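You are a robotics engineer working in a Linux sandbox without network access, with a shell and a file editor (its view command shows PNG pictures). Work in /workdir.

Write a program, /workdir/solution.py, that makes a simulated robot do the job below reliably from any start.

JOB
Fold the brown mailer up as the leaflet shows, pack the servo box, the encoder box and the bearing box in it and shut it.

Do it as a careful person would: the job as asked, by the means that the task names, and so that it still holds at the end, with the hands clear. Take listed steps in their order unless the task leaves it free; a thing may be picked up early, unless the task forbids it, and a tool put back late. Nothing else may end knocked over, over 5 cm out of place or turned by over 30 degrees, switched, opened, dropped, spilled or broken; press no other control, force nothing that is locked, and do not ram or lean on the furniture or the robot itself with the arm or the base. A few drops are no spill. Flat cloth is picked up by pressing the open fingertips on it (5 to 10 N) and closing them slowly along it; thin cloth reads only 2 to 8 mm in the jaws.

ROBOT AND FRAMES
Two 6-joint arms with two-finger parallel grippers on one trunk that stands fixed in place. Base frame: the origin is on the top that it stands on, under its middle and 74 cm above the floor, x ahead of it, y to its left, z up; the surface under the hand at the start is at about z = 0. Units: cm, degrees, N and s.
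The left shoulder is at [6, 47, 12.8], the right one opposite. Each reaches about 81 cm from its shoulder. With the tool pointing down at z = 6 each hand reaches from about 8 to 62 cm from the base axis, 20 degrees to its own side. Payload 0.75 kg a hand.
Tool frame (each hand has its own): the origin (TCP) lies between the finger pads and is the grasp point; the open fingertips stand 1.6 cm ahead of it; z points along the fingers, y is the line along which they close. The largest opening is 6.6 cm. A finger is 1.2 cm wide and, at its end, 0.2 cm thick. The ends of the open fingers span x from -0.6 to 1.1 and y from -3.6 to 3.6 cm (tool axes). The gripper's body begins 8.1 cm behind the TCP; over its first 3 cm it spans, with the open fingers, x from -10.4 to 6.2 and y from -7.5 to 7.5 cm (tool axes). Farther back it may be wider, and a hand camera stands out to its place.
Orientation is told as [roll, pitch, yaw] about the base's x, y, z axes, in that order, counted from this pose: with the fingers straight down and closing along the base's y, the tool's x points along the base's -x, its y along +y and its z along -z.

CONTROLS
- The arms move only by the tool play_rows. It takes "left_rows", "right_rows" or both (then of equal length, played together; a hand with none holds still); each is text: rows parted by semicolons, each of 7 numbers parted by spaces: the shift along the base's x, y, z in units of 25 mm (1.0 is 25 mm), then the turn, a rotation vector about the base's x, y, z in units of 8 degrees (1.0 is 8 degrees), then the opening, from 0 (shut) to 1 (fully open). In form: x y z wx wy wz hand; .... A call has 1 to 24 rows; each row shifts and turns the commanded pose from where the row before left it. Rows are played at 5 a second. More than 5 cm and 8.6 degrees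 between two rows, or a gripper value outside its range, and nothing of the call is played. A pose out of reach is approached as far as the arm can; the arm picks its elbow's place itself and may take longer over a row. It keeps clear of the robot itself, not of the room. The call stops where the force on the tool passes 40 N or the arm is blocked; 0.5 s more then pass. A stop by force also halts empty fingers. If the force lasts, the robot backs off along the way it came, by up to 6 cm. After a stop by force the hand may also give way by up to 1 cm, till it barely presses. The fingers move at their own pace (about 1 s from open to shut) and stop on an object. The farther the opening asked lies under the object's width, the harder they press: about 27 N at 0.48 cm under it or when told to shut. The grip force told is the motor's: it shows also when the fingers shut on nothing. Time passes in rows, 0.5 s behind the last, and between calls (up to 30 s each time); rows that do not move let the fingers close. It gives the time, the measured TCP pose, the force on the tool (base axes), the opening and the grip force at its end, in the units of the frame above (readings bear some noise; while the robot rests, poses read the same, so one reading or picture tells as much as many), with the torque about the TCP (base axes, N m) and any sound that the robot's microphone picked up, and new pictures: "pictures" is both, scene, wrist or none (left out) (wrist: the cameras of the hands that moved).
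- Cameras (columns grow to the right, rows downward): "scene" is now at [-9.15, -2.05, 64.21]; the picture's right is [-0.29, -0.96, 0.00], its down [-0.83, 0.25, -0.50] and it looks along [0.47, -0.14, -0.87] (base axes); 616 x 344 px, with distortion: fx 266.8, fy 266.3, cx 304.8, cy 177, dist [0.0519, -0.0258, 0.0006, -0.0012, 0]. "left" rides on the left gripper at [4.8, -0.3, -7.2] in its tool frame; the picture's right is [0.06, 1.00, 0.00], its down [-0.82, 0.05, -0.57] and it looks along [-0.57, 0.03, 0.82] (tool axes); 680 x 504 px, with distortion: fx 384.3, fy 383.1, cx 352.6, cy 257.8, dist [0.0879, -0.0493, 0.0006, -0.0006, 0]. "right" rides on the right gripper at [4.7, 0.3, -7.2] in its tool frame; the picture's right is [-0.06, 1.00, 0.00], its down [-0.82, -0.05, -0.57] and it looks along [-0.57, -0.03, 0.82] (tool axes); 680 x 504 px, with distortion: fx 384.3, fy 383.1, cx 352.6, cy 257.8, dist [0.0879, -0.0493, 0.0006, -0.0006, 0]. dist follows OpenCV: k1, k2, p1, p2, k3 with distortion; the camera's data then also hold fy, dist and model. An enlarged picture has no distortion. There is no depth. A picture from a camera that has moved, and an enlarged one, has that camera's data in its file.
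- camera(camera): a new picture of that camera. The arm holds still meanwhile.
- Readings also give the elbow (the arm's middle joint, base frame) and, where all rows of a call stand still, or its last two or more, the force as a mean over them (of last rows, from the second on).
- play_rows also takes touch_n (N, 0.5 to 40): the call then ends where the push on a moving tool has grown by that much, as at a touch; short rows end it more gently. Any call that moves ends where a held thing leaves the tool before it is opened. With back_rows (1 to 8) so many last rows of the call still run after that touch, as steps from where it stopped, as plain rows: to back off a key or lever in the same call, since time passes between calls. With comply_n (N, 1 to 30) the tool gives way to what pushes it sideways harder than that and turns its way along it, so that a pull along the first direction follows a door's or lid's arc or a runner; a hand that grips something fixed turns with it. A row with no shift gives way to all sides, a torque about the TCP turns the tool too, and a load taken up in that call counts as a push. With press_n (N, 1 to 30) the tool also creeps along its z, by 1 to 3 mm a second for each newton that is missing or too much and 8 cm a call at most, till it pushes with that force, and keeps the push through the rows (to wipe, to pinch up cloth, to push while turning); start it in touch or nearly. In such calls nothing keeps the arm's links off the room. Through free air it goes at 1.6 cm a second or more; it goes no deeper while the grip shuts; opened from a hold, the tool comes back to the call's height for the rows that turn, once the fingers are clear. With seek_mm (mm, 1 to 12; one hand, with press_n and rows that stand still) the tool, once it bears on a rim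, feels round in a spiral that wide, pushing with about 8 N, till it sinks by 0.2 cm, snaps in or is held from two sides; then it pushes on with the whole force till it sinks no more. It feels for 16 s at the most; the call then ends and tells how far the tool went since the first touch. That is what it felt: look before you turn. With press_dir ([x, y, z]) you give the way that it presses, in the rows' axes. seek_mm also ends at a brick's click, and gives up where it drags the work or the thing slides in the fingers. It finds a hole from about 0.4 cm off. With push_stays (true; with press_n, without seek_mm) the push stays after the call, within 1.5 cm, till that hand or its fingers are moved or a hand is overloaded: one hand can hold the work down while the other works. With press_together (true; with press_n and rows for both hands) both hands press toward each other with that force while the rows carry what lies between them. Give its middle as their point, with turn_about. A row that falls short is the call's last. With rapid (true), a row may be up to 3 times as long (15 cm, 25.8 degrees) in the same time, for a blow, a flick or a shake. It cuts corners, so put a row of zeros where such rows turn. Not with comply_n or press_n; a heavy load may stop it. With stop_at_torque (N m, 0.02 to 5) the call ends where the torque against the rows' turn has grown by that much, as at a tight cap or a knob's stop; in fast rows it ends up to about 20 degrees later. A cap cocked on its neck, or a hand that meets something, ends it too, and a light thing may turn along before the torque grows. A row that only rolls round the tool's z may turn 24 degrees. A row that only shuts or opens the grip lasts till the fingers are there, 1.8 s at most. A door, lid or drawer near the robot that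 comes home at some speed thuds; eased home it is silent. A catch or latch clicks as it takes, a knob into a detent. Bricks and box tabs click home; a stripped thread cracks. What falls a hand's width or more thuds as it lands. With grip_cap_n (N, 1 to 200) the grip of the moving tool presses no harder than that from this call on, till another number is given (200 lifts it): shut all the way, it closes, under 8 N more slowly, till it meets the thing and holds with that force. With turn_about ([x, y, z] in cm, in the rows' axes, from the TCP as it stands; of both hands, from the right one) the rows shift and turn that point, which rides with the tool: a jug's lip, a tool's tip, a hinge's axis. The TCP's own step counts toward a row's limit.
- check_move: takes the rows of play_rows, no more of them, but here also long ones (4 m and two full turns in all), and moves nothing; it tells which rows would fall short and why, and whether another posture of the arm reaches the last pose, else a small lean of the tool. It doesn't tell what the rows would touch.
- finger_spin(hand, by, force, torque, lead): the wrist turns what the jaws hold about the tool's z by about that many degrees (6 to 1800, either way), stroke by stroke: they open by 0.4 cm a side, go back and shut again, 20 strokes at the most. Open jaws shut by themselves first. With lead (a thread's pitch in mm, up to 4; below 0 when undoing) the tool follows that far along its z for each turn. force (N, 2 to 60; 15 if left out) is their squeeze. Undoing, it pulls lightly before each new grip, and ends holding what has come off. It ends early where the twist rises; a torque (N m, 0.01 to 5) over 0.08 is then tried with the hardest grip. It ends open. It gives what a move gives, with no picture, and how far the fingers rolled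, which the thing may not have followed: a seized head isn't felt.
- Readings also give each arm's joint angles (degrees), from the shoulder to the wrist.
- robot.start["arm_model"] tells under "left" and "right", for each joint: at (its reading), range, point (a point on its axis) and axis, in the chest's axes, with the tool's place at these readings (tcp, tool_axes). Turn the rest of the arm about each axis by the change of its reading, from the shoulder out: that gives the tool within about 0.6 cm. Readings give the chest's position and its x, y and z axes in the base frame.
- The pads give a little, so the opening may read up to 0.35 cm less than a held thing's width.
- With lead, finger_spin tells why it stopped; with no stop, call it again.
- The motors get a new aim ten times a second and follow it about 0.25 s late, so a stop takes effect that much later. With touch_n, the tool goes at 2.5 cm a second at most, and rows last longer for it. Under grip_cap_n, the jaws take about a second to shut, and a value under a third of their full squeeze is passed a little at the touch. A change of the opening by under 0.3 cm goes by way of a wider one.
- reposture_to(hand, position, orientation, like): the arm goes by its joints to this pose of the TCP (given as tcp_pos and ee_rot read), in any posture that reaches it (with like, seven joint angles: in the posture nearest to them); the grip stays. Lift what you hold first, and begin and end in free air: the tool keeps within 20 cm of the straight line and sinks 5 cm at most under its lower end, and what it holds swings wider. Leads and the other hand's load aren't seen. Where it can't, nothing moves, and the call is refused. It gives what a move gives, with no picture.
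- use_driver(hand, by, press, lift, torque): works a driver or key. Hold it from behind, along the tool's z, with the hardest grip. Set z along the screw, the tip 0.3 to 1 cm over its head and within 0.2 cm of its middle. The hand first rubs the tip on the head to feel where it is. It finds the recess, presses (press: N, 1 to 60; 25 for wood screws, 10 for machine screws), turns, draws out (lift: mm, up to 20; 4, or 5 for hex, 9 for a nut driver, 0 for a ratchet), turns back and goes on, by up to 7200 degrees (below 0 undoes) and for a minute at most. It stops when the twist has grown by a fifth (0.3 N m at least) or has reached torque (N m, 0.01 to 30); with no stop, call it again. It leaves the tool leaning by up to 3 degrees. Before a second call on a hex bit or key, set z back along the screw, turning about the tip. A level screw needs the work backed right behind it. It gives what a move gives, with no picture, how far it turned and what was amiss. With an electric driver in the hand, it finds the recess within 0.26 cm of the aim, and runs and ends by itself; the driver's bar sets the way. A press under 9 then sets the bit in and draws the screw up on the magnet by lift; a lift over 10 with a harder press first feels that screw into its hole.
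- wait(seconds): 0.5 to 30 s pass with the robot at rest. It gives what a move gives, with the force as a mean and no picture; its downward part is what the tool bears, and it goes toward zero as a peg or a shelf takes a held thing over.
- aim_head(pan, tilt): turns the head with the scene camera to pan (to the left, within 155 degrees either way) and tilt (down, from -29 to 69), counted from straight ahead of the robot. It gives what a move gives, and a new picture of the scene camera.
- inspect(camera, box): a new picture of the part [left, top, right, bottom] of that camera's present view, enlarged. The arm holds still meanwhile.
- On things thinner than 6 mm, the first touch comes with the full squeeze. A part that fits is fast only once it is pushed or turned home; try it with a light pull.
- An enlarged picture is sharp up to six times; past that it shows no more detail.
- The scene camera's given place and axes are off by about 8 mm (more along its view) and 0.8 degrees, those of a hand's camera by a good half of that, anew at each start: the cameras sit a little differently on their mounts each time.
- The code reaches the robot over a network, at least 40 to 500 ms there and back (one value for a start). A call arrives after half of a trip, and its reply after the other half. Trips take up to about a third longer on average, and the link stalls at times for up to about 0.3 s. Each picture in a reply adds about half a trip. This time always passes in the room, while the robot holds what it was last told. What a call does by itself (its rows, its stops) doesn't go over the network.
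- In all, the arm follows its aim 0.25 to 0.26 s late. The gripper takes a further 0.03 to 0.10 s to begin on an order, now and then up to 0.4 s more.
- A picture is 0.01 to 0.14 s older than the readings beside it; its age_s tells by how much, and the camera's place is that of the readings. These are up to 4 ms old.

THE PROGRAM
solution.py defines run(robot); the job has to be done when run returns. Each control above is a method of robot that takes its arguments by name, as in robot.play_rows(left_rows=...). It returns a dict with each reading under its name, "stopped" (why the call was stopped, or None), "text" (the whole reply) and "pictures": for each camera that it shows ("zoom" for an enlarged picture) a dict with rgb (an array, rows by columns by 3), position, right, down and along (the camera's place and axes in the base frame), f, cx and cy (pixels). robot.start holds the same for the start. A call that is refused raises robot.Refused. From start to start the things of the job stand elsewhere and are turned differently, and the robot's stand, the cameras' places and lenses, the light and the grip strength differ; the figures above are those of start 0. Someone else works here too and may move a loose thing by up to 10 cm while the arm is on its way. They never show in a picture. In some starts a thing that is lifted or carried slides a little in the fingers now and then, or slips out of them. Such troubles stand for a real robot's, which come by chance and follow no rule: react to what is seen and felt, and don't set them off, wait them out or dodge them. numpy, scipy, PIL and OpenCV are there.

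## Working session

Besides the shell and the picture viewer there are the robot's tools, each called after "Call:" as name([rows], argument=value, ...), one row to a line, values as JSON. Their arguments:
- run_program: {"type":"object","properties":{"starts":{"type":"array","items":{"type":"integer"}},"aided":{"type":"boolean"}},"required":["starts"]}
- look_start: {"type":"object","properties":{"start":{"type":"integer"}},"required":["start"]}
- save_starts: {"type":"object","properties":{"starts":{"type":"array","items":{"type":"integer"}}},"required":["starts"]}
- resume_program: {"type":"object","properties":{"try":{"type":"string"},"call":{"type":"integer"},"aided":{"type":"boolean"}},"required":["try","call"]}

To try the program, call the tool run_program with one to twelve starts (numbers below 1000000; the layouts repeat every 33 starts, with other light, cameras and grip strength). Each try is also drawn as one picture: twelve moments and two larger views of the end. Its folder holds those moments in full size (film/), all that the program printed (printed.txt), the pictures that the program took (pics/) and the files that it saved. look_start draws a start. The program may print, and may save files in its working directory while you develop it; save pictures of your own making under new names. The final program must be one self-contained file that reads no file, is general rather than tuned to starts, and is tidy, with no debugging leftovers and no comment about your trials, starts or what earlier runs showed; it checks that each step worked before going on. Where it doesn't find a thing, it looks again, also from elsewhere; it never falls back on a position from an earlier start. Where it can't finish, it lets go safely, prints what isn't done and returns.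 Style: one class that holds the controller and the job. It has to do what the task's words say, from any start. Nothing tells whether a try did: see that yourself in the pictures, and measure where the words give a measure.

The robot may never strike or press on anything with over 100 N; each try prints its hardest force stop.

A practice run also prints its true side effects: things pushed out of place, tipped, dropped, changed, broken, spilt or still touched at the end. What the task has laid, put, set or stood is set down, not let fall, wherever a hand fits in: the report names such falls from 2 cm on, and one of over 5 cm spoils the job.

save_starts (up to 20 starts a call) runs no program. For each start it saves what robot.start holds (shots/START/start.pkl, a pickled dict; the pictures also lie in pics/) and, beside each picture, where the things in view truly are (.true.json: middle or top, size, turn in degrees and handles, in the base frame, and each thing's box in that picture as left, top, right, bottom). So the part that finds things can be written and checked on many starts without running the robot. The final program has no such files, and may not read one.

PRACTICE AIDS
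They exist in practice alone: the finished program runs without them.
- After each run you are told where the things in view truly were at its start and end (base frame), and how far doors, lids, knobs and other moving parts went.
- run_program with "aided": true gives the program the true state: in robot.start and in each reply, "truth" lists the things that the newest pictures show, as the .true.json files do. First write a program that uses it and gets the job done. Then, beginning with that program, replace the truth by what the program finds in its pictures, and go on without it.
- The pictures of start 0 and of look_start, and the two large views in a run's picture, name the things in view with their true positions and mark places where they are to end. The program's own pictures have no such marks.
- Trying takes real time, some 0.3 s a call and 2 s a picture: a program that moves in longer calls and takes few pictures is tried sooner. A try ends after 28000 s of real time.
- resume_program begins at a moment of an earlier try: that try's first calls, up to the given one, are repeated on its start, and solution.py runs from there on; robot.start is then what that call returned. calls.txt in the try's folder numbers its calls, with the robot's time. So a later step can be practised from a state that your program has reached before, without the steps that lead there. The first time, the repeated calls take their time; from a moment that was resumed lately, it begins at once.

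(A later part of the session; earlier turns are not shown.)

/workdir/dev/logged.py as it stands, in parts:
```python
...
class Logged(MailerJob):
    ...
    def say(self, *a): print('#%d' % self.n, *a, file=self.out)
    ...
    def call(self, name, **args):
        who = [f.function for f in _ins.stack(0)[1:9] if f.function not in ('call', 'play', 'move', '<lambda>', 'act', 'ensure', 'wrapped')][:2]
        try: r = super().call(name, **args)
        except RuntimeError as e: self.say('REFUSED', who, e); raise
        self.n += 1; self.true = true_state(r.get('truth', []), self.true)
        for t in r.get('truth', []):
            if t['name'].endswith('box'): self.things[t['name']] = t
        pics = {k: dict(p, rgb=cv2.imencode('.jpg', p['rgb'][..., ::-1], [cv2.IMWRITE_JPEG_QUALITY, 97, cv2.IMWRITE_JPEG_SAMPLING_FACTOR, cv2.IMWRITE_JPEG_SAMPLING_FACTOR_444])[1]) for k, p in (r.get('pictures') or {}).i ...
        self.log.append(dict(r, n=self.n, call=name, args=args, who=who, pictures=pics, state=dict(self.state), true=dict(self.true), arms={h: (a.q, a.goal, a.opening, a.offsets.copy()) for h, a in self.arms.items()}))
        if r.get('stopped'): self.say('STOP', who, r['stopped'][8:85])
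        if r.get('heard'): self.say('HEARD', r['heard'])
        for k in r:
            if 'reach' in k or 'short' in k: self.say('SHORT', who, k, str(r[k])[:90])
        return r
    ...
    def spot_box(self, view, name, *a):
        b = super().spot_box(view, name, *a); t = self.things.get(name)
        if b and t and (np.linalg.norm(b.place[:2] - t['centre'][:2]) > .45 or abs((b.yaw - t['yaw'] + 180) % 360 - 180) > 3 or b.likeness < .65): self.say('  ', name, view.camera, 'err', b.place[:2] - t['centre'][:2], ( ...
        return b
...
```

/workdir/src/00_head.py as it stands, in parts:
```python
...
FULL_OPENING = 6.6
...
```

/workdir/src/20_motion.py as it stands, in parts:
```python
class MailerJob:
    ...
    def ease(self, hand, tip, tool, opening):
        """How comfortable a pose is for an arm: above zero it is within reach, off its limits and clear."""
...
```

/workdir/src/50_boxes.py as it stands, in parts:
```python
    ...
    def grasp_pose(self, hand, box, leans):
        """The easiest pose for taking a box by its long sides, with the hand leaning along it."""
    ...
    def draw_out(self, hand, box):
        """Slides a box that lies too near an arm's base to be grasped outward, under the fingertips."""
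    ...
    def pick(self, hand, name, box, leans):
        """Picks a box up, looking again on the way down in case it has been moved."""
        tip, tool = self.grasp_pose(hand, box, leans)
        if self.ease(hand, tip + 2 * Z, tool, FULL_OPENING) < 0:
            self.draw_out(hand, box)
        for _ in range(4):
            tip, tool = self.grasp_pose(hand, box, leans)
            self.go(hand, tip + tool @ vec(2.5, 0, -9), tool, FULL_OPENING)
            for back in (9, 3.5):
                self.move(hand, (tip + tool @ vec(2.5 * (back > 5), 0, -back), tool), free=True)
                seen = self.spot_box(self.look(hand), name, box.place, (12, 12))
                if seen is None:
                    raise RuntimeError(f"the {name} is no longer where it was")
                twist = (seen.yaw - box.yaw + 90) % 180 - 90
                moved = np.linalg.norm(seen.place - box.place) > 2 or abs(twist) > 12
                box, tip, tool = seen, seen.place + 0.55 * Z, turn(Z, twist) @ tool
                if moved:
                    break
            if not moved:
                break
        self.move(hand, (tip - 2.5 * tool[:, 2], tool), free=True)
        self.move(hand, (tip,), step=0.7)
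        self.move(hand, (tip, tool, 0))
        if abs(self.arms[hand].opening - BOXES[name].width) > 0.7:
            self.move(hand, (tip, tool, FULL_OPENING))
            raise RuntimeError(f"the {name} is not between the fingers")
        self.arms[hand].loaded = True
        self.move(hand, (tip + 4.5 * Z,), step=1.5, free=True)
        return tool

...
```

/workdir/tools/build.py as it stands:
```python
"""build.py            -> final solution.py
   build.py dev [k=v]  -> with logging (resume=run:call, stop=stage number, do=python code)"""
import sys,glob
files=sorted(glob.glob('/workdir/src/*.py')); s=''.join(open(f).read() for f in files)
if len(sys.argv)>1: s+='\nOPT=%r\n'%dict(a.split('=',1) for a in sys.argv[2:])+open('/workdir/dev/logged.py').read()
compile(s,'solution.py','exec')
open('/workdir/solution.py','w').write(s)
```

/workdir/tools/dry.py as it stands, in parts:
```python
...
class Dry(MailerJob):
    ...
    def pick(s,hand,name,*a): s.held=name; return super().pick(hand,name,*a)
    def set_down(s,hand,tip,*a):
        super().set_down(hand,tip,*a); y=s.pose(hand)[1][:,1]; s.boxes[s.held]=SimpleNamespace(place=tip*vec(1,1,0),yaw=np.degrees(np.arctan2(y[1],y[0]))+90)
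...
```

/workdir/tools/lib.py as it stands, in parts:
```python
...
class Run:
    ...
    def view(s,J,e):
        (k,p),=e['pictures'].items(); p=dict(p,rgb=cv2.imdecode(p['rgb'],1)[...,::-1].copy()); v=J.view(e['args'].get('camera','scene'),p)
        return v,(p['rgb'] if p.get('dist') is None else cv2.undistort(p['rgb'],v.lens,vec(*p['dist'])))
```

```bash
cd /workdir && cat > tools/sub.py <<'E'
def sub(f,a,b):
    f='/workdir/src/'+next(x for x in __import__('os').listdir('/workdir/src') if x.startswith(f)) if '/' not in f else f
    s=open(f).read(); assert s.count(a)==1,(f,s.count(a),a); open(f,'w').write(s.replace(a,b))
def cut(f,a,b,new):
    f='/workdir/src/'+next(x for x in __import__('os').listdir('/workdir/src') if x.startswith(f)) if '/' not in f else f
    s=open(f).read(); assert s.count(a)==1,(f,s.count(a),a); i=s.index(a); j=s.index(b,i+1) if b else len(s); open(f,'w').write(s[:i]+new+s[j:])
E
python3 - <<'E'
exec(open('/workdir/tools/sub.py').read())
sub('50','''        tip, tool = self.grasp_pose(hand, box, leans)
        if self.ease(hand, tip + 2 * Z, tool, FULL_OPENING) < 0:
            self.draw_out(hand, box)
        for _ in range(4):
            tip, tool = self.grasp_pose(hand, box, leans)
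''','''        for _ in range(4):
            tip, tool = self.grasp_pose(hand, box, leans)
            if np.linalg.norm(tip - self.arms[hand].points[1]) < 23 and self.ease(hand, tip + 2 * Z, tool, FULL_OPENING) < 0.2:
                self.draw_out(hand, box)
                tip, tool = self.grasp_pose(hand, box, leans)
''')
sub('dev/logged.py',"> .45 or abs((b.yaw - t['yaw'] + 180) % 360 - 180) > 3 or b.likeness < .65)","> (1.5 if view.camera == 'scene' else .9) or abs((b.yaw - t['yaw'] + 180) % 360 - 180) > 5 or b.likeness < .62)")
sub('dev/logged.py',"        for k in r:\n            if 'reach' in k or 'short' in k: self.say('SHORT', who, k, str(r[k])[:90])","        for k in r:\n            if 'reach' in k or 'short' in k: self.say('SHORT', who, k[:5], str(r[k])[:70])")
E
sed -i 's/def set_down(s,hand,tip,\*a):/def draw_out(s,h,b): print("  ",s.n,"draw_out"); super().draw_out(h,b)\n    def set_down(s,hand,tip,*a):/' tools/dry.py
(python3 tools/dry.py 3 11 15 > /tmp/d1.txt 2>&1 &) ; python3 tools/dry.py 10 13 19; sleep 5; cat /tmp/d1.txt
```

```text
   10 draw_out
   10 left ['go', 'fold_back_wall'] folded 162 [ 60.  13. 162. -26. -75.  -9.]
   10 left ['fold_back_wall', 'w'] folded 166 [ 53.   6. 166. -28. -74. -17.]
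   10 left ['go', 'press'] folded 162 [ 25. -10. 115.   0. -35.   0.]
   10 left ['stow', 'w'] reach 57 [64. 39. 58. 17. 86. 61.]
The mailer is folded, packed and shut.
10 calls 475 pics 83 18s
   13 left ['go', 'press'] hands 0.5 [51. 30. 65.  9. 82. 83.]
   13 draw_out
The mailer is folded, packed and shut.
13 calls 471 pics 81 19s
   19 draw_out
The mailer is folded, packed and shut.
19 calls 481 pics 85 18s
   3 draw_out
   3 draw_out
   3 left ['go', 'press'] hands 0.5 [51. 31. 62.  9. 83. 83.]
   3 left ['stow', 'w'] reach 57 [64. 39. 58. 17. 86. 61.]
The mailer is folded, packed and shut.
3 calls 492 pics 85 18s
   11 draw_out
   11 left ['go', 'fold_back_wall'] folded 163 [ 60.  13. 163. -27. -75.  -9.]
   11 left ['fold_back_wall', 'w'] folded 166 [ 52.   6. 166. -29. -74. -17.]
   11 left ['go', 'press'] folded 163 [ 25. -10. 115.   0. -35.   0.]
The mailer is folded, packed and shut.
11 calls 478 pics 83 19s
   15 draw_out
The mailer is folded, packed and shut.
15 calls 482 pics 85 17s
```

```bash
cd /workdir && python3 tools/build.py dev tries=2 && (nohup sh -c 'for i in $(seq 1 40); do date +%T; ps -eo rss,pcpu,cmd --sort=-rss | head -6 | cut -c1-80; sleep 60; done' > /tmp/mon.txt 2>&1 &)
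```

```text
(no output)
```

Call:
run_program(starts=[1,11,15,19], aided=true)

```text
start 1: the program ran to its end; ended at 977 s after 448 calls; force stops 3, the hardest at 40 N; side effects: none; picture: runs/059_start1/film.png
truly, at the start (base frame, cm): brown mailer middle [19.6, -4.1, 0.2], turned 90.0 degrees; servo box middle [28.1, -50.8, 0.9], turned 49.0 degrees; brown mailer inside top [19.2, -4.2, 0.3], turned 90.0 degrees; encoder box middle [31.8, 18.3, 0.8], turned 112.0 degrees; bearing box middle [1.8, 20.1, 0.8], turned 39.0 degrees; brown mailer right front ear middle [29.6, 9.4, 0.2], turned to -0.0 degrees (shut 90.0, open 0.0); brown mailer right outer wall middle [19.4, 10.4, 0.2], turned to -0.0 degrees (shut 90.0, open 0.0); brown mailer front wall middle [29.8, -4.1, 0.2], turned to 0.0 degrees (shut 90.0, open 0.0); brown mailer right wall top middle [19.4, 14.3, 0.2], turned to 0.0 degrees (shut 90.0, open 0.0); brown mailer left front ear middle [29.8, -17.6, 0.2], turned to -0.0 degrees (shut 90.0, open 0.0); brown mailer right inner wall middle [19.4, 18.3, 0.2], turned to 0.0 degrees (shut 90.0, open 0.0); brown mailer left inner wall middle [19.7, -26.6, 0.2], turned to 0.0 degrees (shut 90.0, open 0.0); brown mailer left wall top middle [19.7, -22.6, 0.2], turned to 0.0 degrees (shut 90.0, open 0.0); brown mailer left outer wall middle [19.7, -18.6, 0.2], turned to 0.0 degrees (shut 90.0, open 0.0); brown mailer right back ear middle [9.3, 9.3, 0.2], turned to 0.0 degrees (shut 90.0, open 0.0); brown mailer back wall middle [9.2, -4.2, 0.2], turned to -0.0 degrees (shut 90.0, open 0.0)
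truly, at the end (base frame, cm): brown mailer middle [34.4, 0.5, 0.2], turned 93.0 degrees; servo box middle [28.1, -50.8, 0.9], turned 49.0 degrees; encoder box middle [28.5, 51.9, 0.8], turned -180.0 degrees; bearing box middle [28.0, 42.5, 0.8], turned 0.0 degrees; brown mailer right inner wall middle [33.4, 22.9, 0.2], turned to 0.5 degrees (shut 90.0, open 0.0); brown mailer right lid wing middle [27.3, 12.6, 14.0], turned to 0.1 degrees (shut 90.0, open 0.0); brown mailer left lid wing middle [28.5, -12.2, 14.0], turned to 0.4 degrees (shut 90.0, open 0.0); brown mailer left wall top middle [35.2, -14.8, 6.2], turned to 53.2 degrees (shut 90.0, open 0.0); brown mailer right wall top middle [33.6, 19.0, 0.2], turned to 0.6 degrees (shut 90.0, open 0.0); brown mailer left inner wall middle [35.0, -11.2, 7.4], turned to 61.4 degrees (shut 90.0, open 0.0); brown mailer right outer wall middle [33.7, 15.0, 0.2], turned to 0.0 degrees (shut 90.0, open 0.0); brown mailer left outer wall middle [35.0, -12.6, 3.0], turned to 51.4 degrees (shut 90.0, open 0.0); brown mailer right back ear middle [30.3, 10.8, 3.6], turned to 90.3 degrees (shut 90.0, open 0.0); brown mailer right front ear middle [37.6, 11.2, 3.7], turned to 88.6 degrees (shut 90.0, open 0.0); brown mailer left front ear middle [38.6, -9.8, 3.7], turned to 90.0 degrees (shut 90.0, open 0.0); brown mailer tuck flap middle [28.0, 0.2, 23.7], turned to -0.0 degrees (shut 90.0, open 0.0)
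truly, parts that move: brown mailer right front ear turns from 90 (shut) to 0 (open) degrees: -0 at the start, -69.2 to 148.7 on the way, 88.6 at the end; brown mailer right outer wall turns from 90 (shut) to 0 (open) degrees: -0 at the start, -1 to 0.9 on the way, 0 at the end; brown mailer front wall turns from 90 (shut) to 0 (open) degrees: 0 at the start, -1.9 to 159.7 on the way, 89 at the end; brown mailer right wall top turns from 90 (shut) to 0 (open) degrees: 0 at the start, 0 to 1.4 on the way, 0.6 at the end; brown mailer left front ear turns from 90 (shut) to 0 (open) degrees: -0 at the start, -69.2 to 150.4 on the way, 90 at the end; brown mailer right inner wall turns from 90 (shut) to 0 (open) degrees: 0 at the start, 0 to 1 on the way, 0.5 at the end; brown mailer left inner wall turns from 90 (shut) to 0 (open) degrees: 0 at the start, -0.1 to 110.2 on the way, 61.4 at the end; brown mailer left wall top turns from 90 (shut) to 0 (open) degrees: 0 at the start, -0.1 to 99.4 on the way, 53.2 at the end
slide the blank: stopped in row 6 (left hand): the force on the tool passed its limit at 40 N (the readings are from after the stop); the commanded pose is now the measured one
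slide the blank: stopped in row 5 (left hand): the force on the tool passed its limit at 40 N (the readings are from after the stop); the commanded pose is now the measured one
lift the back wall: could not slide the blank
lock the right side wall: stopped in row 23 (right hand): the force on the tool passed its limit at 40 N (the readings are from after the stop); the commanded pose is now the measured one
Stopped, could not lock the right side wall. Not done: locking the side walls, folding the lid's flaps, packing the boxes, shutting the lid.

start 11: the program ran to its end; ended at 383 s after 180 calls; force stops 1, the hardest at 40 N; side effects: none; picture: runs/059_start11/film.png
truly, at the start (base frame, cm): brown mailer middle [17.3, 0.4, 0.2], turned 59.0 degrees; servo box middle [21.1, -35.5, 0.9], turned 94.0 degrees; brown mailer inside top [17.0, 0.6, 0.3], turned 59.0 degrees; encoder box middle [19.8, 27.8, 0.8], turned -87.0 degrees; bearing box middle [11.0, 34.3, 0.8], turned -148.0 degrees; brown mailer front wall middle [26.1, -4.9, 0.2], turned to 0.0 degrees (shut 90.0, open 0.0); brown mailer right front ear middle [33.0, 6.8, 0.2], turned to -0.0 degrees (shut 90.0, open 0.0); brown mailer left front ear middle [19.1, -16.4, 0.2], turned to -0.0 degrees (shut 90.0, open 0.0); brown mailer right inner wall middle [28.8, 19.7, 0.2], turned to 0.0 degrees (shut 90.0, open 0.0); brown mailer right outer wall middle [24.7, 12.9, 0.2], turned to -0.0 degrees (shut 90.0, open 0.0); brown mailer right wall top middle [26.8, 16.3, 0.2], turned to 0.0 degrees (shut 90.0, open 0.0); brown mailer left outer wall middle [9.9, -12.0, 0.2], turned to 0.0 degrees (shut 90.0, open 0.0); brown mailer back wall middle [8.4, 5.7, 0.2], turned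 to -0.0 degrees (shut 90.0, open 0.0); brown mailer left wall top middle [7.8, -15.5, 0.2], turned to 0.0 degrees (shut 90.0, open 0.0); brown mailer right back ear middle [15.5, 17.2, 0.2], turned to 0.0 degrees (shut 90.0, open 0.0); brown mailer left inner wall middle [5.8, -18.8, 0.2], turned to 0.0 degrees (shut 90.0, open 0.0)
truly, at the end (base frame, cm): brown mailer middle [17.3, 0.4, 0.2], turned 59.0 degrees; servo box middle [28.7, -51.9, 0.9], turned -179.0 degrees; brown mailer inside top [17.0, 0.6, 0.3], turned 59.0 degrees; encoder box middle [27.1, 52.4, 0.8], turned 1.0 degrees; bearing box middle [11.1, 36.7, 0.8], turned -143.0 degrees; brown mailer right inner wall middle [28.8, 19.7, 0.2], turned to 0.0 degrees (shut 90.0, open 0.0); brown mailer right wall top middle [26.8, 16.3, 0.2], turned to 0.0 degrees (shut 90.0, open 0.0); brown mailer left front ear middle [19.1, -16.4, 0.2], turned to -0.0 degrees (shut 90.0, open 0.0); brown mailer right back ear middle [15.5, 17.2, 0.2], turned to 0.0 degrees (shut 90.0, open 0.0); brown mailer right outer wall middle [24.7, 12.9, 0.2], turned to -0.0 degrees (shut 90.0, open 0.0); brown mailer right lid wing middle [6.1, 21.6, 0.2], turned to 0.0 degrees (shut 90.0, open 0.0); brown mailer left inner wall middle [5.8, -18.8, 0.2], turned to 0.0 degrees (shut 90.0, open 0.0); brown mailer left wall top middle [7.8, -15.5, 0.2], turned to 0.0 degrees (shut 90.0, open 0.0); brown mailer left outer wall middle [9.9, -12.0, 0.2], turned to 0.0 degrees (shut 90.0, open 0.0); brown mailer right front ear middle [33.0, 6.8, 0.2], turned to -0.0 degrees (shut 90.0, open 0.0); brown mailer front wall middle [26.1, -4.9, 0.2], turned to 0.0 degrees (shut 90.0, open 0.0)
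truly, parts that move: brown mailer front wall turns from 90 (shut) to 0 (open) degrees: 0 at the start, 0 to 0 on the way, 0 at the end; brown mailer right front ear turns from 90 (shut) to 0 (open) degrees: -0 at the start, -0 to -0 on the way, -0 at the end; brown mailer left front ear turns from 90 (shut) to 0 (open) degrees: -0 at the start, -0 to -0 on the way, -0 at the end; brown mailer right inner wall turns from 90 (shut) to 0 (open) degrees: 0 at the start, 0 to 0 on the way, 0 at the end; brown mailer right outer wall turns from 90 (shut) to 0 (open) degrees: -0 at the start, -0 to -0 on the way, -0 at the end; brown mailer right wall top turns from 90 (shut) to 0 (open) degrees: 0 at the start, 0 to 0 on the way, 0 at the end; brown mailer left outer wall turns from 90 (shut) to 0 (open) degrees: 0 at the start, 0 to 0 on the way, 0 at the end; brown mailer back wall turns from 90 (shut) to 0 (open) degrees: -0 at the start, -0 to -0 on the way, -0 at the end
clear the boxes away: stopped in row 18 (left hand): the force on the tool passed its limit at 40 N (the readings are from after the stop); the commanded pose is now the measured one
clear the boxes away: the left hand falls short of its way
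clear the boxes away: the left hand falls short of its way
clear the boxes away: the left hand falls short of its way
clear the boxes away: the left hand falls short of its way
Stopped, could not clear the boxes away. Not done: making room on the table, raising the front and back wall, folding the ears, locking the side walls, folding the lid's flaps, packing the boxes, shutting the lid.

start 15: the program ran to its end; ended at 1466 s after 661 calls; force stops 0; side effects: none; picture: runs/059_start15/film.png
truly, at the start (base frame, cm): brown mailer middle [22.5, -2.3, 0.2], turned 123.0 degrees; servo box middle [5.5, -31.3, 0.9], turned -37.0 degrees; brown mailer inside top [22.2, -2.5, 0.3], turned 123.0 degrees; encoder box middle [23.6, 26.5, 0.8], turned 69.0 degrees; bearing box middle [1.9, 24.3, 0.8], turned -77.0 degrees; brown mailer left front ear middle [38.4, -8.0, 0.2], turned to -0.0 degrees (shut 90.0, open 0.0); brown mailer left outer wall middle [30.5, -14.4, 0.2], turned to 0.0 degrees (shut 90.0, open 0.0); brown mailer right front ear middle [23.6, 14.5, 0.2], turned to -0.0 degrees (shut 90.0, open 0.0); brown mailer left wall top middle [32.6, -17.8, 0.2], turned to 0.0 degrees (shut 90.0, open 0.0); brown mailer left inner wall middle [34.8, -21.1, 0.2], turned to 0.0 degrees (shut 90.0, open 0.0); brown mailer front wall middle [31.1, 3.3, 0.2], turned to 0.0 degrees (shut 90.0, open 0.0); brown mailer left back ear middle [21.4, -19.2, 0.2], turned to 0.0 degrees (shut 90.0, open 0.0); brown mailer back wall middle [13.9, -8.0, 0.2], turned to -0.0 degrees (shut 90.0, open 0.0); brown mailer right outer wall middle [14.5, 9.8, 0.2], turned to -0.0 degrees (shut 90.0, open 0.0); brown mailer right wall top middle [12.4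, 13.1, 0.2], turned to 0.0 degrees (shut 90.0, open 0.0); brown mailer right inner wall middle [10.2, 16.4, 0.2], turned to 0.0 degrees (shut 90.0, open 0.0)
truly, at the end (base frame, cm): brown mailer middle [22.0, -2.4, 0.2], turned 90.0 degrees; brown mailer inside top [21.6, -2.4, 0.3], turned 90.0 degrees; encoder box middle [22.8, -1.8, 1.1], turned 0.0 degrees; bearing box middle [22.8, 2.9, 1.1], turned 2.0 degrees; brown mailer left wall top middle [22.0, -12.9, 7.5], turned to 81.4 degrees (shut 90.0, open 0.0); brown mailer left outer wall middle [22.0, -13.2, 3.8], turned to 89.7 degrees (shut 90.0, open 0.0); brown mailer left inner wall middle [22.0, -12.5, 4.0], turned to 98.0 degrees (shut 90.0, open 0.0); brown mailer left lid wing middle [21.9, -11.8, 4.5], turned to 95.7 degrees (shut 90.0, open 0.0); brown mailer right wall top middle [22.1, 8.2, 7.5], turned to 82.7 degrees (shut 90.0, open 0.0); brown mailer right outer wall middle [22.1, 8.5, 3.8], turned to 89.7 degrees (shut 90.0, open 0.0); brown mailer right inner wall middle [22.1, 7.8, 3.9], turned to 96.6 degrees (shut 90.0, open 0.0); brown mailer right lid wing middle [22.0, 7.1, 4.5], turned to 95.3 degrees (shut 90.0, open 0.0); brown mailer lid middle [22.0, -2.4, 7.2], turned to 91.0 degrees (shut 90.0, open 0.0); brown mailer front wall middle [28.7, -2.4, 3.8], turned to 89.2 degrees (shut 90.0, open 0.0)
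truly, parts that move: brown mailer left front ear turns from 90 (shut) to 0 (open) degrees: -0 at the start, -68.3 to 150.5 on the way, 89.6 at the end; brown mailer left outer wall turns from 90 (shut) to 0 (open) degrees: 0 at the start, -0.1 to 90.3 on the way, 89.7 at the end; brown mailer right front ear turns from 90 (shut) to 0 (open) degrees: -0 at the start, -68.3 to 148.6 on the way, 89.6 at the end; brown mailer left wall top turns from 90 (shut) to 0 (open) degrees: 0 at the start, 0 to 99.6 on the way, 81.4 at the end; brown mailer left inner wall turns from 90 (shut) to 0 (open) degrees: 0 at the start, -0.1 to 109.5 on the way, 98 at the end; brown mailer front wall turns from 90 (shut) to 0 (open) degrees: 0 at the start, -2.4 to 159.4 on the way, 89.2 at the end; brown mailer left back ear turns from 90 (shut) to 0 (open) degrees: 0 at the start, -47 to 148.5 on the way, 89.6 at the end; brown mailer back wall turns from 90 (shut) to 0 (open) degrees: -0 at the start, -1.6 to 152.8 on the way, 91 at the end
The mailer is folded, packed and shut.

start 19: the program ran to its end; ended at 1440 s after 650 calls; force stops 0; side effects: none; picture: runs/059_start19/film.png
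truly, at the start (base frame, cm): brown mailer middle [28.1, -13.4, 0.2], turned 82.0 degrees; servo box middle [20.9, -46.4, 0.9], turned -125.0 degrees; brown mailer inside top [27.7, -13.3, 0.3], turned 82.0 degrees; encoder box middle [31.9, 26.4, 0.8], turned 67.0 degrees; bearing box middle [10.1, 20.5, 0.8], turned 117.0 degrees; brown mailer right wall top middle [30.8, 4.9, 0.2], turned to 0.0 degrees (shut 90.0, open 0.0); brown mailer right inner wall middle [31.4, 8.8, 0.2], turned to 0.0 degrees (shut 90.0, open 0.0); brown mailer right outer wall middle [30.2, 1.0, 0.2], turned to -0.0 degrees (shut 90.0, open 0.0); brown mailer right front ear middle [40.1, -1.5, 0.2], turned to -0.0 degrees (shut 90.0, open 0.0); brown mailer right back ear middle [20.0, 1.5, 0.2], turned to 0.0 degrees (shut 90.0, open 0.0); brown mailer front wall middle [38.2, -14.9, 0.2], turned to 0.0 degrees (shut 90.0, open 0.0); brown mailer left outer wall middle [25.9, -27.7, 0.2], turned to 0.0 degrees (shut 90.0, open 0.0); brown mailer back wall middle [17.9, -11.9, 0.2], turned to -0.0 degrees (shut 90.0, open 0.0); brown mailer left front ear middle [36.1, -28.2, 0.2], turned to -0.0 degrees (shut 90.0, open 0.0); brown mailer left wall top middle [25.4, -31.7, 0.2], turned to 0.0 degrees (shut 90.0, open 0.0); brown mailer left back ear middle [16.0, -25.2, 0.2], turned to 0.0 degrees (shut 90.0, open 0.0)
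truly, at the end (base frame, cm): brown mailer middle [22.6, -3.5, 0.2], turned 89.0 degrees; brown mailer inside top [22.2, -3.5, 0.3], turned 89.0 degrees; encoder box middle [23.3, -3.2, 1.1], turned -2.0 degrees; bearing box middle [23.5, 2.2, 1.1], turned 178.0 degrees; brown mailer left wall top middle [22.4, -14.0, 7.4], turned to 91.1 degrees (shut 90.0, open 0.0); brown mailer left outer wall middle [22.4, -14.3, 3.8], turned to 89.6 degrees (shut 90.0, open 0.0); brown mailer left inner wall middle [22.4, -13.6, 3.8], turned to 88.3 degrees (shut 90.0, open 0.0); brown mailer left lid wing middle [22.4, -13.0, 4.5], turned to 93.4 degrees (shut 90.0, open 0.0); brown mailer right wall top middle [22.7, 7.0, 7.5], turned to 80.9 degrees (shut 90.0, open 0.0); brown mailer right outer wall middle [22.7, 7.4, 3.8], turned to 89.7 degrees (shut 90.0, open 0.0); brown mailer right inner wall middle [22.7, 6.7, 4.0], turned to 98.5 degrees (shut 90.0, open 0.0); brown mailer right lid wing middle [22.6, 6.0, 4.5], turned to 95.0 degrees (shut 90.0, open 0.0); brown mailer lid middle [22.5, -3.5, 7.2], turned to 91.0 degrees (shut 90.0, open 0.0); brown mailer front wall middle [29.3, -3.6, 3.8], turned to 89.2 degrees (shut 90.0, open 0.0); brown mailer tuck flap middle [29.0, -3.6, 3.7], turned to 88.7 degrees (shut 90.0, open 0.0); brown mailer back wall middle [16.0, -3.4, 3.8], turned to 91.0 degrees (shut 90.0, open 0.0)
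truly, parts that move: brown mailer right wall top turns from 90 (shut) to 0 (open) degrees: 0 at the start, 0 to 99.6 on the way, 80.9 at the end; brown mailer right inner wall turns from 90 (shut) to 0 (open) degrees: 0 at the start, 0 to 109.8 on the way, 98.5 at the end; brown mailer right outer wall turns from 90 (shut) to 0 (open) degrees: -0 at the start, -1.1 to 90.3 on the way, 89.7 at the end; brown mailer right front ear turns from 90 (shut) to 0 (open) degrees: -0 at the start, -68.7 to 150.7 on the way, 89.6 at the end; brown mailer right back ear turns from 90 (shut) to 0 (open) degrees: 0 at the start, -58.4 to 150.2 on the way, 89.6 at the end; brown mailer front wall turns from 90 (shut) to 0 (open) degrees: 0 at the start, -1.8 to 159.6 on the way, 89.2 at the end; brown mailer left outer wall turns from 90 (shut) to 0 (open) degrees: 0 at the start, -0.1 to 90.3 on the way, 89.6 at the end; brown mailer back wall turns from 90 (shut) to 0 (open) degrees: -0 at the start, -1.5 to 156.1 on the way, 91 at the end
The mailer is folded, packed and shut.
```

```bash
cd /workdir && cp -r src old/src2
sed -n '1,7p;70,77p' /tmp/mon.txt; cut -c1-200 runs/059_start15/trace.txt
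```

```text
23:29:43
  RSS %CPU CMD
13752  0.2 /process_api --firecracker-init --addr 0.0.0.0:2024 --max-ws-buffer-s
 5192  0.0 bash /dev/fd/3
 4208  0.0 sh -c for i in $(seq 1 40); do date +%T; ps -eo rss,pcpu,cmd --sort=-
 3980  0.0 ps -eo rss,pcpu,cmd --sort=-rss
23:39:43
  RSS %CPU CMD
16508  0.2 /process_api --firecracker-init --addr 0.0.0.0:2024 --max-ws-buffer-s
#0 == 0 prepare
#48 calibrated True edge 39.5 [0.6 0.  0.4] [-0.6  0.   0.1  0.8 -1.3  0. ] [ 0.9 -0.  -0.  -2.4 -1.6 -2. ] real=174
#48 == 1 clear_table
#49 clear the boxes away t=132 real=178
#66    measure x=23.1(+0.6) y=-2.3 yaw=33  
#66 clear the boxes away t=156 real=211
#93    measure x=24.7(+0.6) y=0.6 yaw=36  
#93 clear the boxes away t=195 real=267
#110    measure x=24.7(+0.6) y=0.6 yaw=36  
#110 == 2 raise_walls
#110 lift the back wall t=217 real=297
#110 slide the blank t=217 real=297
#123    act x=34.1(+0.6) y=-15.1 yaw=9  
#125    act x=35.0(+0.7) y=-16.9 yaw=4  
#127    act x=35.1(+0.7) y=-17.2 yaw=2  
#134    ensure x=34.6(+0.7) y=-17.4 yaw=1  
#152    pin x=34.6(+0.6) y=-17.8 yaw=2  
#162    measure_b x=34.7(+0.6) y=-18.4 yaw=4 back=52 LbackE=8 RbackE=0  
#162 fold the back wall up t=333 real=503
#162 slide the blank t=333 real=503
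#175    act x=31.4(+0.7) y=-16.7 yaw=-1  
#177    act x=30.1(+0.7) y=-16.0 yaw=-3  
#184    ensure x=29.7(+0.7) y=-15.8 yaw=-3  
#191    pin x=29.7(+0.6) y=-15.8 yaw=-3  
#198    <lambda> x=29.7(+0.6) y=-15.8 yaw=-3 back=138 LbackE!-2  
#214    measure_b x=29.9(+0.7) y=-15.7 yaw=-3 back=83(-7) LbackE=-19 RbackE=-24  
#214 fold the front wall up t=444 real=672
#227    pin x=29.8(+0.7) y=-16.3 yaw=-4  
#232    <lambda> x=28.9(+0.7) y=-16.6 yaw=-7 front=140(+6)  
#253    measure_f x=28.6(+0.6) y=-16.7 yaw=-7 front=96 LfrontE=-38 RfrontE=-37  
#253 == 3 fold_ears
#253 fold the left ears in t=534 real=814
#253 move the mailer t=534 real=814
#262    act x=28.8(+0.7) y=-15.8 yaw=-8  
#266    ensure x=31.0(+0.7) y=-2.6 yaw=-3  
#273    pin x=31.0(+0.6) y=-2.5 yaw=-3  
#276    measure_e x=31.0(+0.6) y=-2.4 yaw=-3 back=83 front=89 LbackE=-18 LfrontE=-38  
#304    measure_e x=31.1(+0.7) y=-2.2 yaw=-3 back=78 front=84 LbackE=87 LfrontE=87(-2)  
#304 fold the right ears in t=660 real=1027
#304 move the mailer t=660 real=1027
#313    act x=31.1(+0.7) y=-2.9 yaw=-3  
#318    ensure x=31.0(+0.7) y=2.6 yaw=3 sup 0.80 
#325    pin x=31.0(+0.6) y=2.5 yaw=3  
#328    measure_e x=31.0(+0.6) y=2.4 yaw=3 back=78 front=91 RbackE=-21 RfrontE=-37  
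#355    measure_e x=31.0(+0.5) y=2.3 yaw=3 back=81 front=85 RbackE=88 RfrontE=90  
#355 == 4 raise_sides
#370    measure_e x=31.2(+0.6) y=2.3 yaw=3 back=92 front=94(+2) RbackE=86(-2) RfrontE=90  
#370 lock the right side wall t=841 real=1332
#370 move the mailer t=841 real=1332
#379    act x=31.4(+0.6) y=2.8 yaw=3  
#383    ensure x=35.1(+0.7) y=0.0 yaw=3  
#390    pin x=35.1(+0.7) y=-0.0 yaw=3  
#410    roll_side x=34.7(+0.7) y=0.5 yaw=2  
#415 HEARD click, click
#422    measure_s x=34.6(+0.6) y=0.5 yaw=2 Router=89 Rtop=83(+2) Rinner=104(+5)  
#422 lock the left side wall t=933 real=1478
#422 move the mailer t=933 real=1478
#428    act x=34.9(+0.7) y=0.6 yaw=2  
#432    ensure x=35.4(+0.7) y=-0.0 yaw=-3  
#439    pin x=35.4(+0.7) y=-0.0 yaw=-3  
#446 STOP ['roll_side', 'raise_sides'] in row 7 (left hand): the held thing left the tool; the commanded pose is now
#450 HEARD click, click
#460    roll_side x=34.8(+0.7) y=-0.5 yaw=-3  
#472    measure_s x=34.8(+0.7) y=-0.3 yaw=-3 Louter=88 Ltop=83 Linner=104(+7)  
#472 == 5 fold_lid_flaps
#472 fold the left wing in t=1020 real=1614
#472 move the mailer t=1020 real=1614
#478    act x=34.7(+0.6) y=-0.4 yaw=-3  
#482    ensure x=27.2(+0.5) y=-4.1 yaw=-20  
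#489    pin x=27.3(+0.6) y=-4.0 yaw=-20  
#499    <lambda> x=27.4(+0.6) y=-3.9 yaw=-20 Lwing=88(-4) lid=-2  
#499 fold the left wing in t=1088 real=1727
#509    <lambda> x=27.4(+0.6) y=-3.8 yaw=-20 Lwing=93(-3) lid=-2  
#509 fold the tuck flap t=1128 real=1803
#509 move the mailer t=1128 real=1803
#518    act x=27.2(+0.6) y=-4.4 yaw=-20  
#522    ensure x=25.9(+0.7) y=2.0 yaw=20  
#529    pin x=25.9(+0.6) y=1.9 yaw=20  
#540    <lambda> x=25.9(+0.6) y=1.9 yaw=20 tuck=62(+3) lid=0  
#540 fold the right wing in t=1198 real=1921
#550    <lambda> x=25.9(+0.6) y=1.7 yaw=20 Rwing=86(-5) lid=-2  
#550 fold the right wing in t=1237 real=1984
#560    <lambda> x=25.9(+0.6) y=1.7 yaw=20 Rwing=95 lid=-2  
#560 == 6 pack
#560 move the mailer t=1275 real=2040
#570    act x=26.1(+0.6) y=2.3 yaw=21  
#574    ensure x=22.7(+0.6) y=-2.5 yaw=-0  
#575 pack the encoder box t=1305 real=2075
#595    measure x=22.7(+0.6) y=-2.5 yaw=-0  
#595 pack the bearing box t=1332 real=2116
#615    measure x=22.7(+0.7) y=-2.5 yaw=-0  
#615 pack the servo box t=1357 real=2152
#635    measure x=22.6(+0.6) y=-2.5 yaw=-0  
#635 == 7 shut
#635 shut the lid t=1383 real=2190
#641    lower_lid x=22.6(+0.6) y=-2.5 yaw=-0  
#660    measure x=22.7(+0.7) y=-2.4 yaw=-0 lid=88(-3) tuck=88  
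#661 END x=22 y=-2 yaw=0 tilt=0 RfrontE=90 Router=90 LfrontE=90 Rtop=81 Rinner=98 front=89 RbackE=90 back=91 Louter=90 Ltop=83 Linner=97 Rwing=96 lid=91 LbackE=90 Lwing=95 tuck=89 real=2293
```

View /workdir/runs/059_start15/film.png

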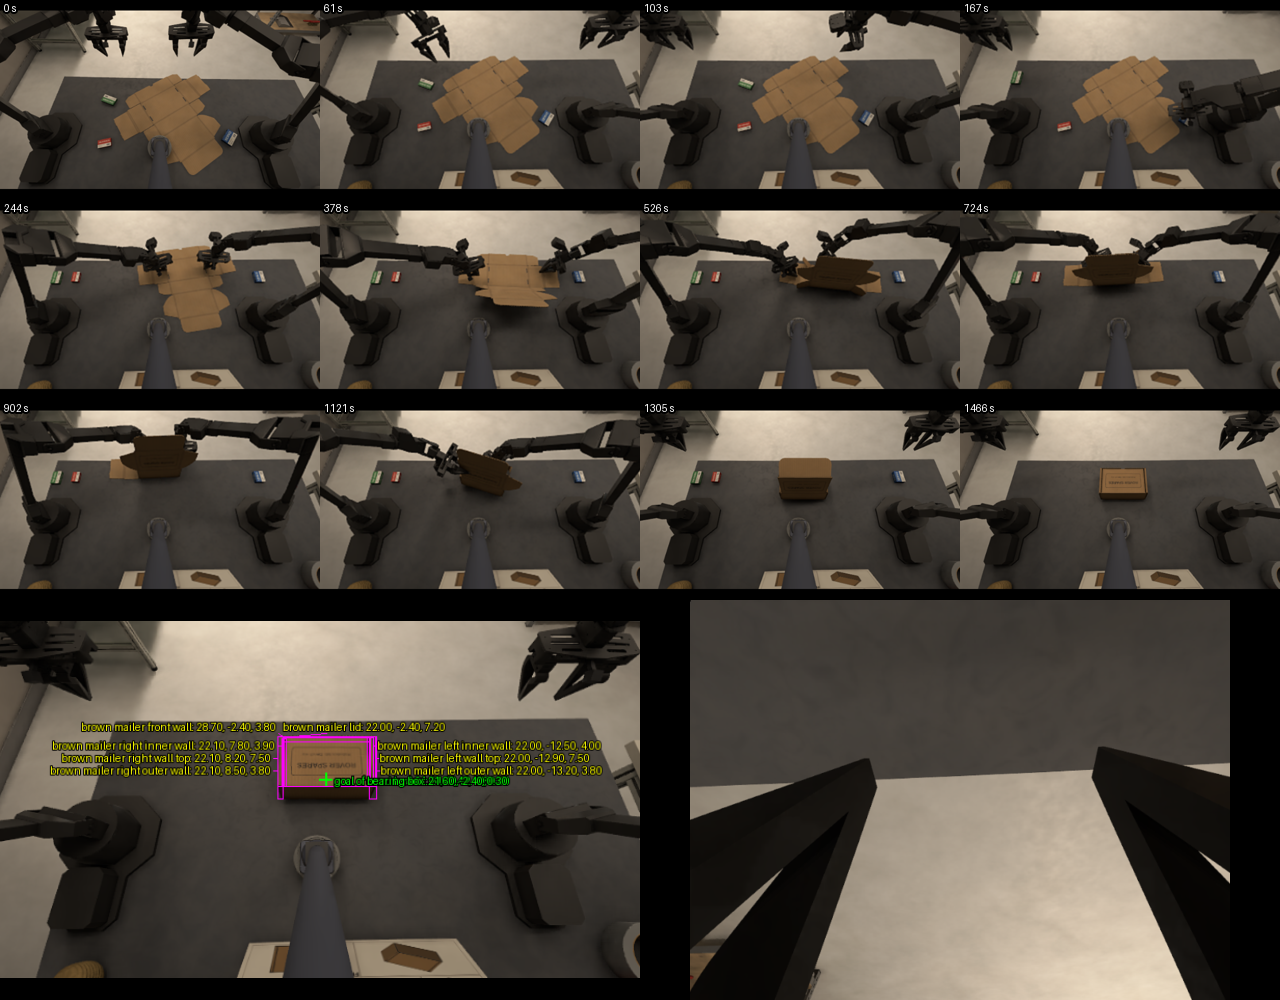

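```bash
cd /workdir && echo 19; grep -v -E "^#[0-9]+ +(act|ensure|pin|measure) x" runs/059_start19/trace.txt | cut -c1-170 | grep -v "move the mailer" | sed 's/ real=.*//'; echo; echo 1;  sed 's/ real=.*//' runs/059_start1/trace.txt | cut -c1-170| grep -v "move the mailer" 
```

```text
19
#0 == 0 prepare
#51 calibrated True edge 39.0 [ 0.2  0.1 -0.2] [-0.6 -0.1  0.1  0.7  0.4  1.8] [-0.1 -0.   0.2  0.6 -1.6 -2. ]
#51 == 1 clear_table
#52 clear the boxes away t=139
#69 clear the boxes away t=163
#96 clear the boxes away t=202
#113 == 2 raise_walls
#113 lift the back wall t=223
#113 slide the blank t=223
#161    measure_b x=34.7 y=-17.9 yaw=3 back=52 LbackE=7 RbackE=0  
#161 fold the back wall up t=331
#161 slide the blank t=331
#197    <lambda> x=28.9 y=-15.4 yaw=-4 back=139  
#213    measure_b x=29.3(+0.3) y=-15.4 yaw=-5 back=86(-4) LbackE=-25 RbackE=-31  
#213 fold the front wall up t=443
#231    <lambda> x=28.1(+0.3) y=-16.3 yaw=-9 front=140(+4)  
#252    measure_f x=27.3(+0.3) y=-16.4 yaw=-11 front=96 LfrontE=-39 RfrontE=-38  
#252 == 3 fold_ears
#252 fold the left ears in t=534
#275    measure_e x=30.9 y=-2.5 yaw=-3 back=86 front=91 LbackE=-25 LfrontE=-39  
#303    measure_e x=30.9 y=-2.3 yaw=-3 back=82 front=84 LbackE=89 LfrontE=89  
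#303 fold the right ears in t=664
#326    measure_e x=31.1 y=2.4 yaw=3 back=82 front=91 RbackE=-30 RfrontE=-38  
#355    measure_e x=31.2 y=2.3 yaw=3 back=81 front=84 RbackE=92 RfrontE=87  
#355 == 4 raise_sides
#370    measure_e x=31.2 y=2.2 yaw=3 back=91 front=92 RbackE=91 RfrontE=88  
#370 lock the right side wall t=845
#410    roll_side x=34.2 y=0.9 yaw=2  
#415 HEARD click, click
#422    measure_s x=34.3 y=0.8 yaw=2 Router=89 Rtop=82(+2) Rinner=105(+6)  
#422 lock the left side wall t=940
#459    roll_side x=34.8 y=-1.0 yaw=-3  
#464 HEARD click, click
#471    measure_s x=34.8 y=-1.0 yaw=-3 Louter=89 Ltop=83(+2) Linner=104(+5)  
#471 == 5 fold_lid_flaps
#471 fold the left wing in t=1026
#498    <lambda> x=27.2 y=-4.1 yaw=-20 Lwing=88(-4) lid=-2(+2) Rinner!88  
#498 fold the left wing in t=1096
#508    <lambda> x=27.1 y=-4.0 yaw=-20 Lwing=92(-3) lid=-2 Rtop!92 Rinner!88  
#508 fold the tuck flap t=1136
#539    <lambda> x=25.9 y=2.2 yaw=20 tuck=65(+3) lid=-3(-2) Rinner!88  
#539 fold the right wing in t=1206
#549    <lambda> x=26.0 y=2.2 yaw=21 Rwing=90(-4) lid=-2 Rinner!88  
#549 == 6 pack
#564 pack the encoder box t=1276
#584 pack the bearing box t=1303
#604 pack the servo box t=1330
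#624 == 7 shut
#624 shut the lid t=1357
#630    lower_lid x=22.6 y=-3.4 yaw=-0 Rinner!88  
#650 END x=23 y=-4 yaw=-1 tilt=0 Ltop=81 Linner=98 Louter=90 LfrontE=90 LbackE=90 front=89 Router=90 back=91 RfrontE=90 Rtop=91 RbackE=90 Rinner=88 Rwing=93 lid=91 Lwing=

1
#0 == 0 prepare
#49 calibrated True edge 38.8 [-0.  -0.   0.8] [-0.1  0.2 -0.  -0.5  0.4  0.8] [ 1.4  0.6 -0.4 -3.4 -0.3  0.5]
#49 == 1 clear_table
#50 clear the boxes away t=123
#66    encoder box scene err [-0.3 -0. ] 1.0 like 0.60
#67    measure x=19.6 y=-4.1 yaw=1  
#67 clear the boxes away t=148
#83    encoder box scene err [-0.3 -0. ] 1.0 like 0.60
#84    measure x=19.6 y=-4.1 yaw=1  
#84 == 2 raise_walls
#84 lift the back wall t=170
#84 slide the blank t=170
#94 STOP ['drag', 'lift_back_wall'] in row 6 (left hand): the force on the tool passed its limit at 40 N (the rea
#94 TROUBLE stopped in row 6 (left hand): the force on the tool passed its limit at 40 N (the readings are from  ['act', 'play']
#101    ensure x=19.7 y=-4.0 yaw=1  
#101 slide the blank t=198
#111 STOP ['drag', 'lift_back_wall'] in row 5 (left hand): the force on the tool passed its limit at 40 N (the rea
#111 TROUBLE stopped in row 5 (left hand): the force on the tool passed its limit at 40 N (the readings are from  ['act', 'play']
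#118    ensure x=19.8 y=-3.8 yaw=1  
#118 TROUBLE could not slide the blank ['lift_back_wall', 'drag', 'ensure', 'ensure']
#119    measure_b x=19.7 y=-3.8 yaw=1 back=0 LbackE=-0 RbackE=-0  
#119 lift the back wall t=219
#119 slide the blank t=219
#131    act x=33.8 y=-16.0 yaw=-1  
#133    act x=34.3 y=-16.9 yaw=-1  
#140    ensure x=34.5 y=-17.2 yaw=-1  
#158    pin x=34.6 y=-17.8 yaw=0  
#168    measure_b x=34.8 y=-18.2 yaw=5 back=51 LbackE=-6(-13) RbackE=0  
#168 fold the back wall up t=326
#168 slide the blank t=326
#181    act x=30.7 y=-16.2 yaw=-3 LbackE!7  
#183    act x=29.4 y=-15.5 yaw=-4 LbackE!7  
#190    ensure x=29.0 y=-15.2 yaw=-4 LbackE!7  
#197    pin x=29.1 y=-15.2 yaw=-4 LbackE!7  
#204    <lambda> x=29.0 y=-15.2 yaw=-4 back=139  
#222    measure_b x=29.3 y=-15.2 yaw=-4 back=87(-5) LbackE=-29 RbackE=-36  
#222 fold the front wall up t=438
#235    pin x=29.1 y=-15.8 yaw=-5  
#240    <lambda> x=28.4 y=-16.0 yaw=-7 front=140(+5)  
#260    measure_f x=28.0 y=-16.2 yaw=-9 front=96 LfrontE=-38 RfrontE=-38  
#260 == 3 fold_ears
#260 fold the left ears in t=526
#269    act x=28.1 y=-15.4 yaw=-8  
#273    ensure x=31.2 y=-2.4 yaw=-4  
#280    pin x=31.3 y=-2.3 yaw=-4  
#283    measure_e x=31.3 y=-2.3 yaw=-4 back=86 front=91 LbackE=-28 LfrontE=-38  
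#311    measure_e x=31.3 y=-2.2 yaw=-4 back=83 front=84 LbackE=89(-2) LfrontE=86(-3)  
#311 fold the right ears in t=654
#320    act x=31.4 y=-2.7 yaw=-4  
#324    ensure x=31.1 y=2.5 yaw=4 sup 0.84 
#331    pin x=31.2 y=2.5 yaw=4  
#334    measure_e x=31.2 y=2.4 yaw=3 back=83 front=92 RbackE=-33 RfrontE=-38  
#362    measure_e x=31.2 y=2.3 yaw=3 back=79 front=84 RbackE=88 RfrontE=88(-2)  
#362 == 4 raise_sides
#377    measure_e x=31.3 y=2.3 yaw=3 back=92 front=93 RbackE=88(-2) RfrontE=87(-3)  
#377 lock the right side wall t=833
#386    act x=31.4 y=2.9 yaw=3  
#390    ensure x=34.5 y=0.4 yaw=3  
#397    pin x=34.5 y=0.4 yaw=3  
#417    roll_side x=34.3 y=0.6 yaw=3 Router!51 Rtop!52 Rinner!62  
#429    measure_s x=34.4 y=0.6 yaw=2 Router=49 Rtop=57 Rinner=62 sup 0.83 
#429 lock the right side wall t=924
#436    pin x=34.3 y=0.6 yaw=2  
#438 STOP ['roll_side', 'raise_sides'] in row 23 (right hand): the force on the tool passed its limit at 40 N (the r
#438 TROUBLE stopped in row 23 (right hand): the force on the tool passed its limit at 40 N (the readings are fro ['<lambda>', 'roll_side', 'move', 'play']
#446    measure_s x=34.5 y=0.7 yaw=3 Router=50(-40) Rtop=56(+2) Rinner=60(-2) RfrontE!98 RbackE!98 sup 0.83 
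#448 END x=34 y=0 yaw=3 tilt=0 LfrontE=89 Louter=0 front=89 Ltop=1 RfrontE=90 Linner=0 Rinner=61 Rtop=53 Router=51 LbackE=90 back=90 RbackE=98 Lwing=0 lid=0 Rwing=0 tuck=
```

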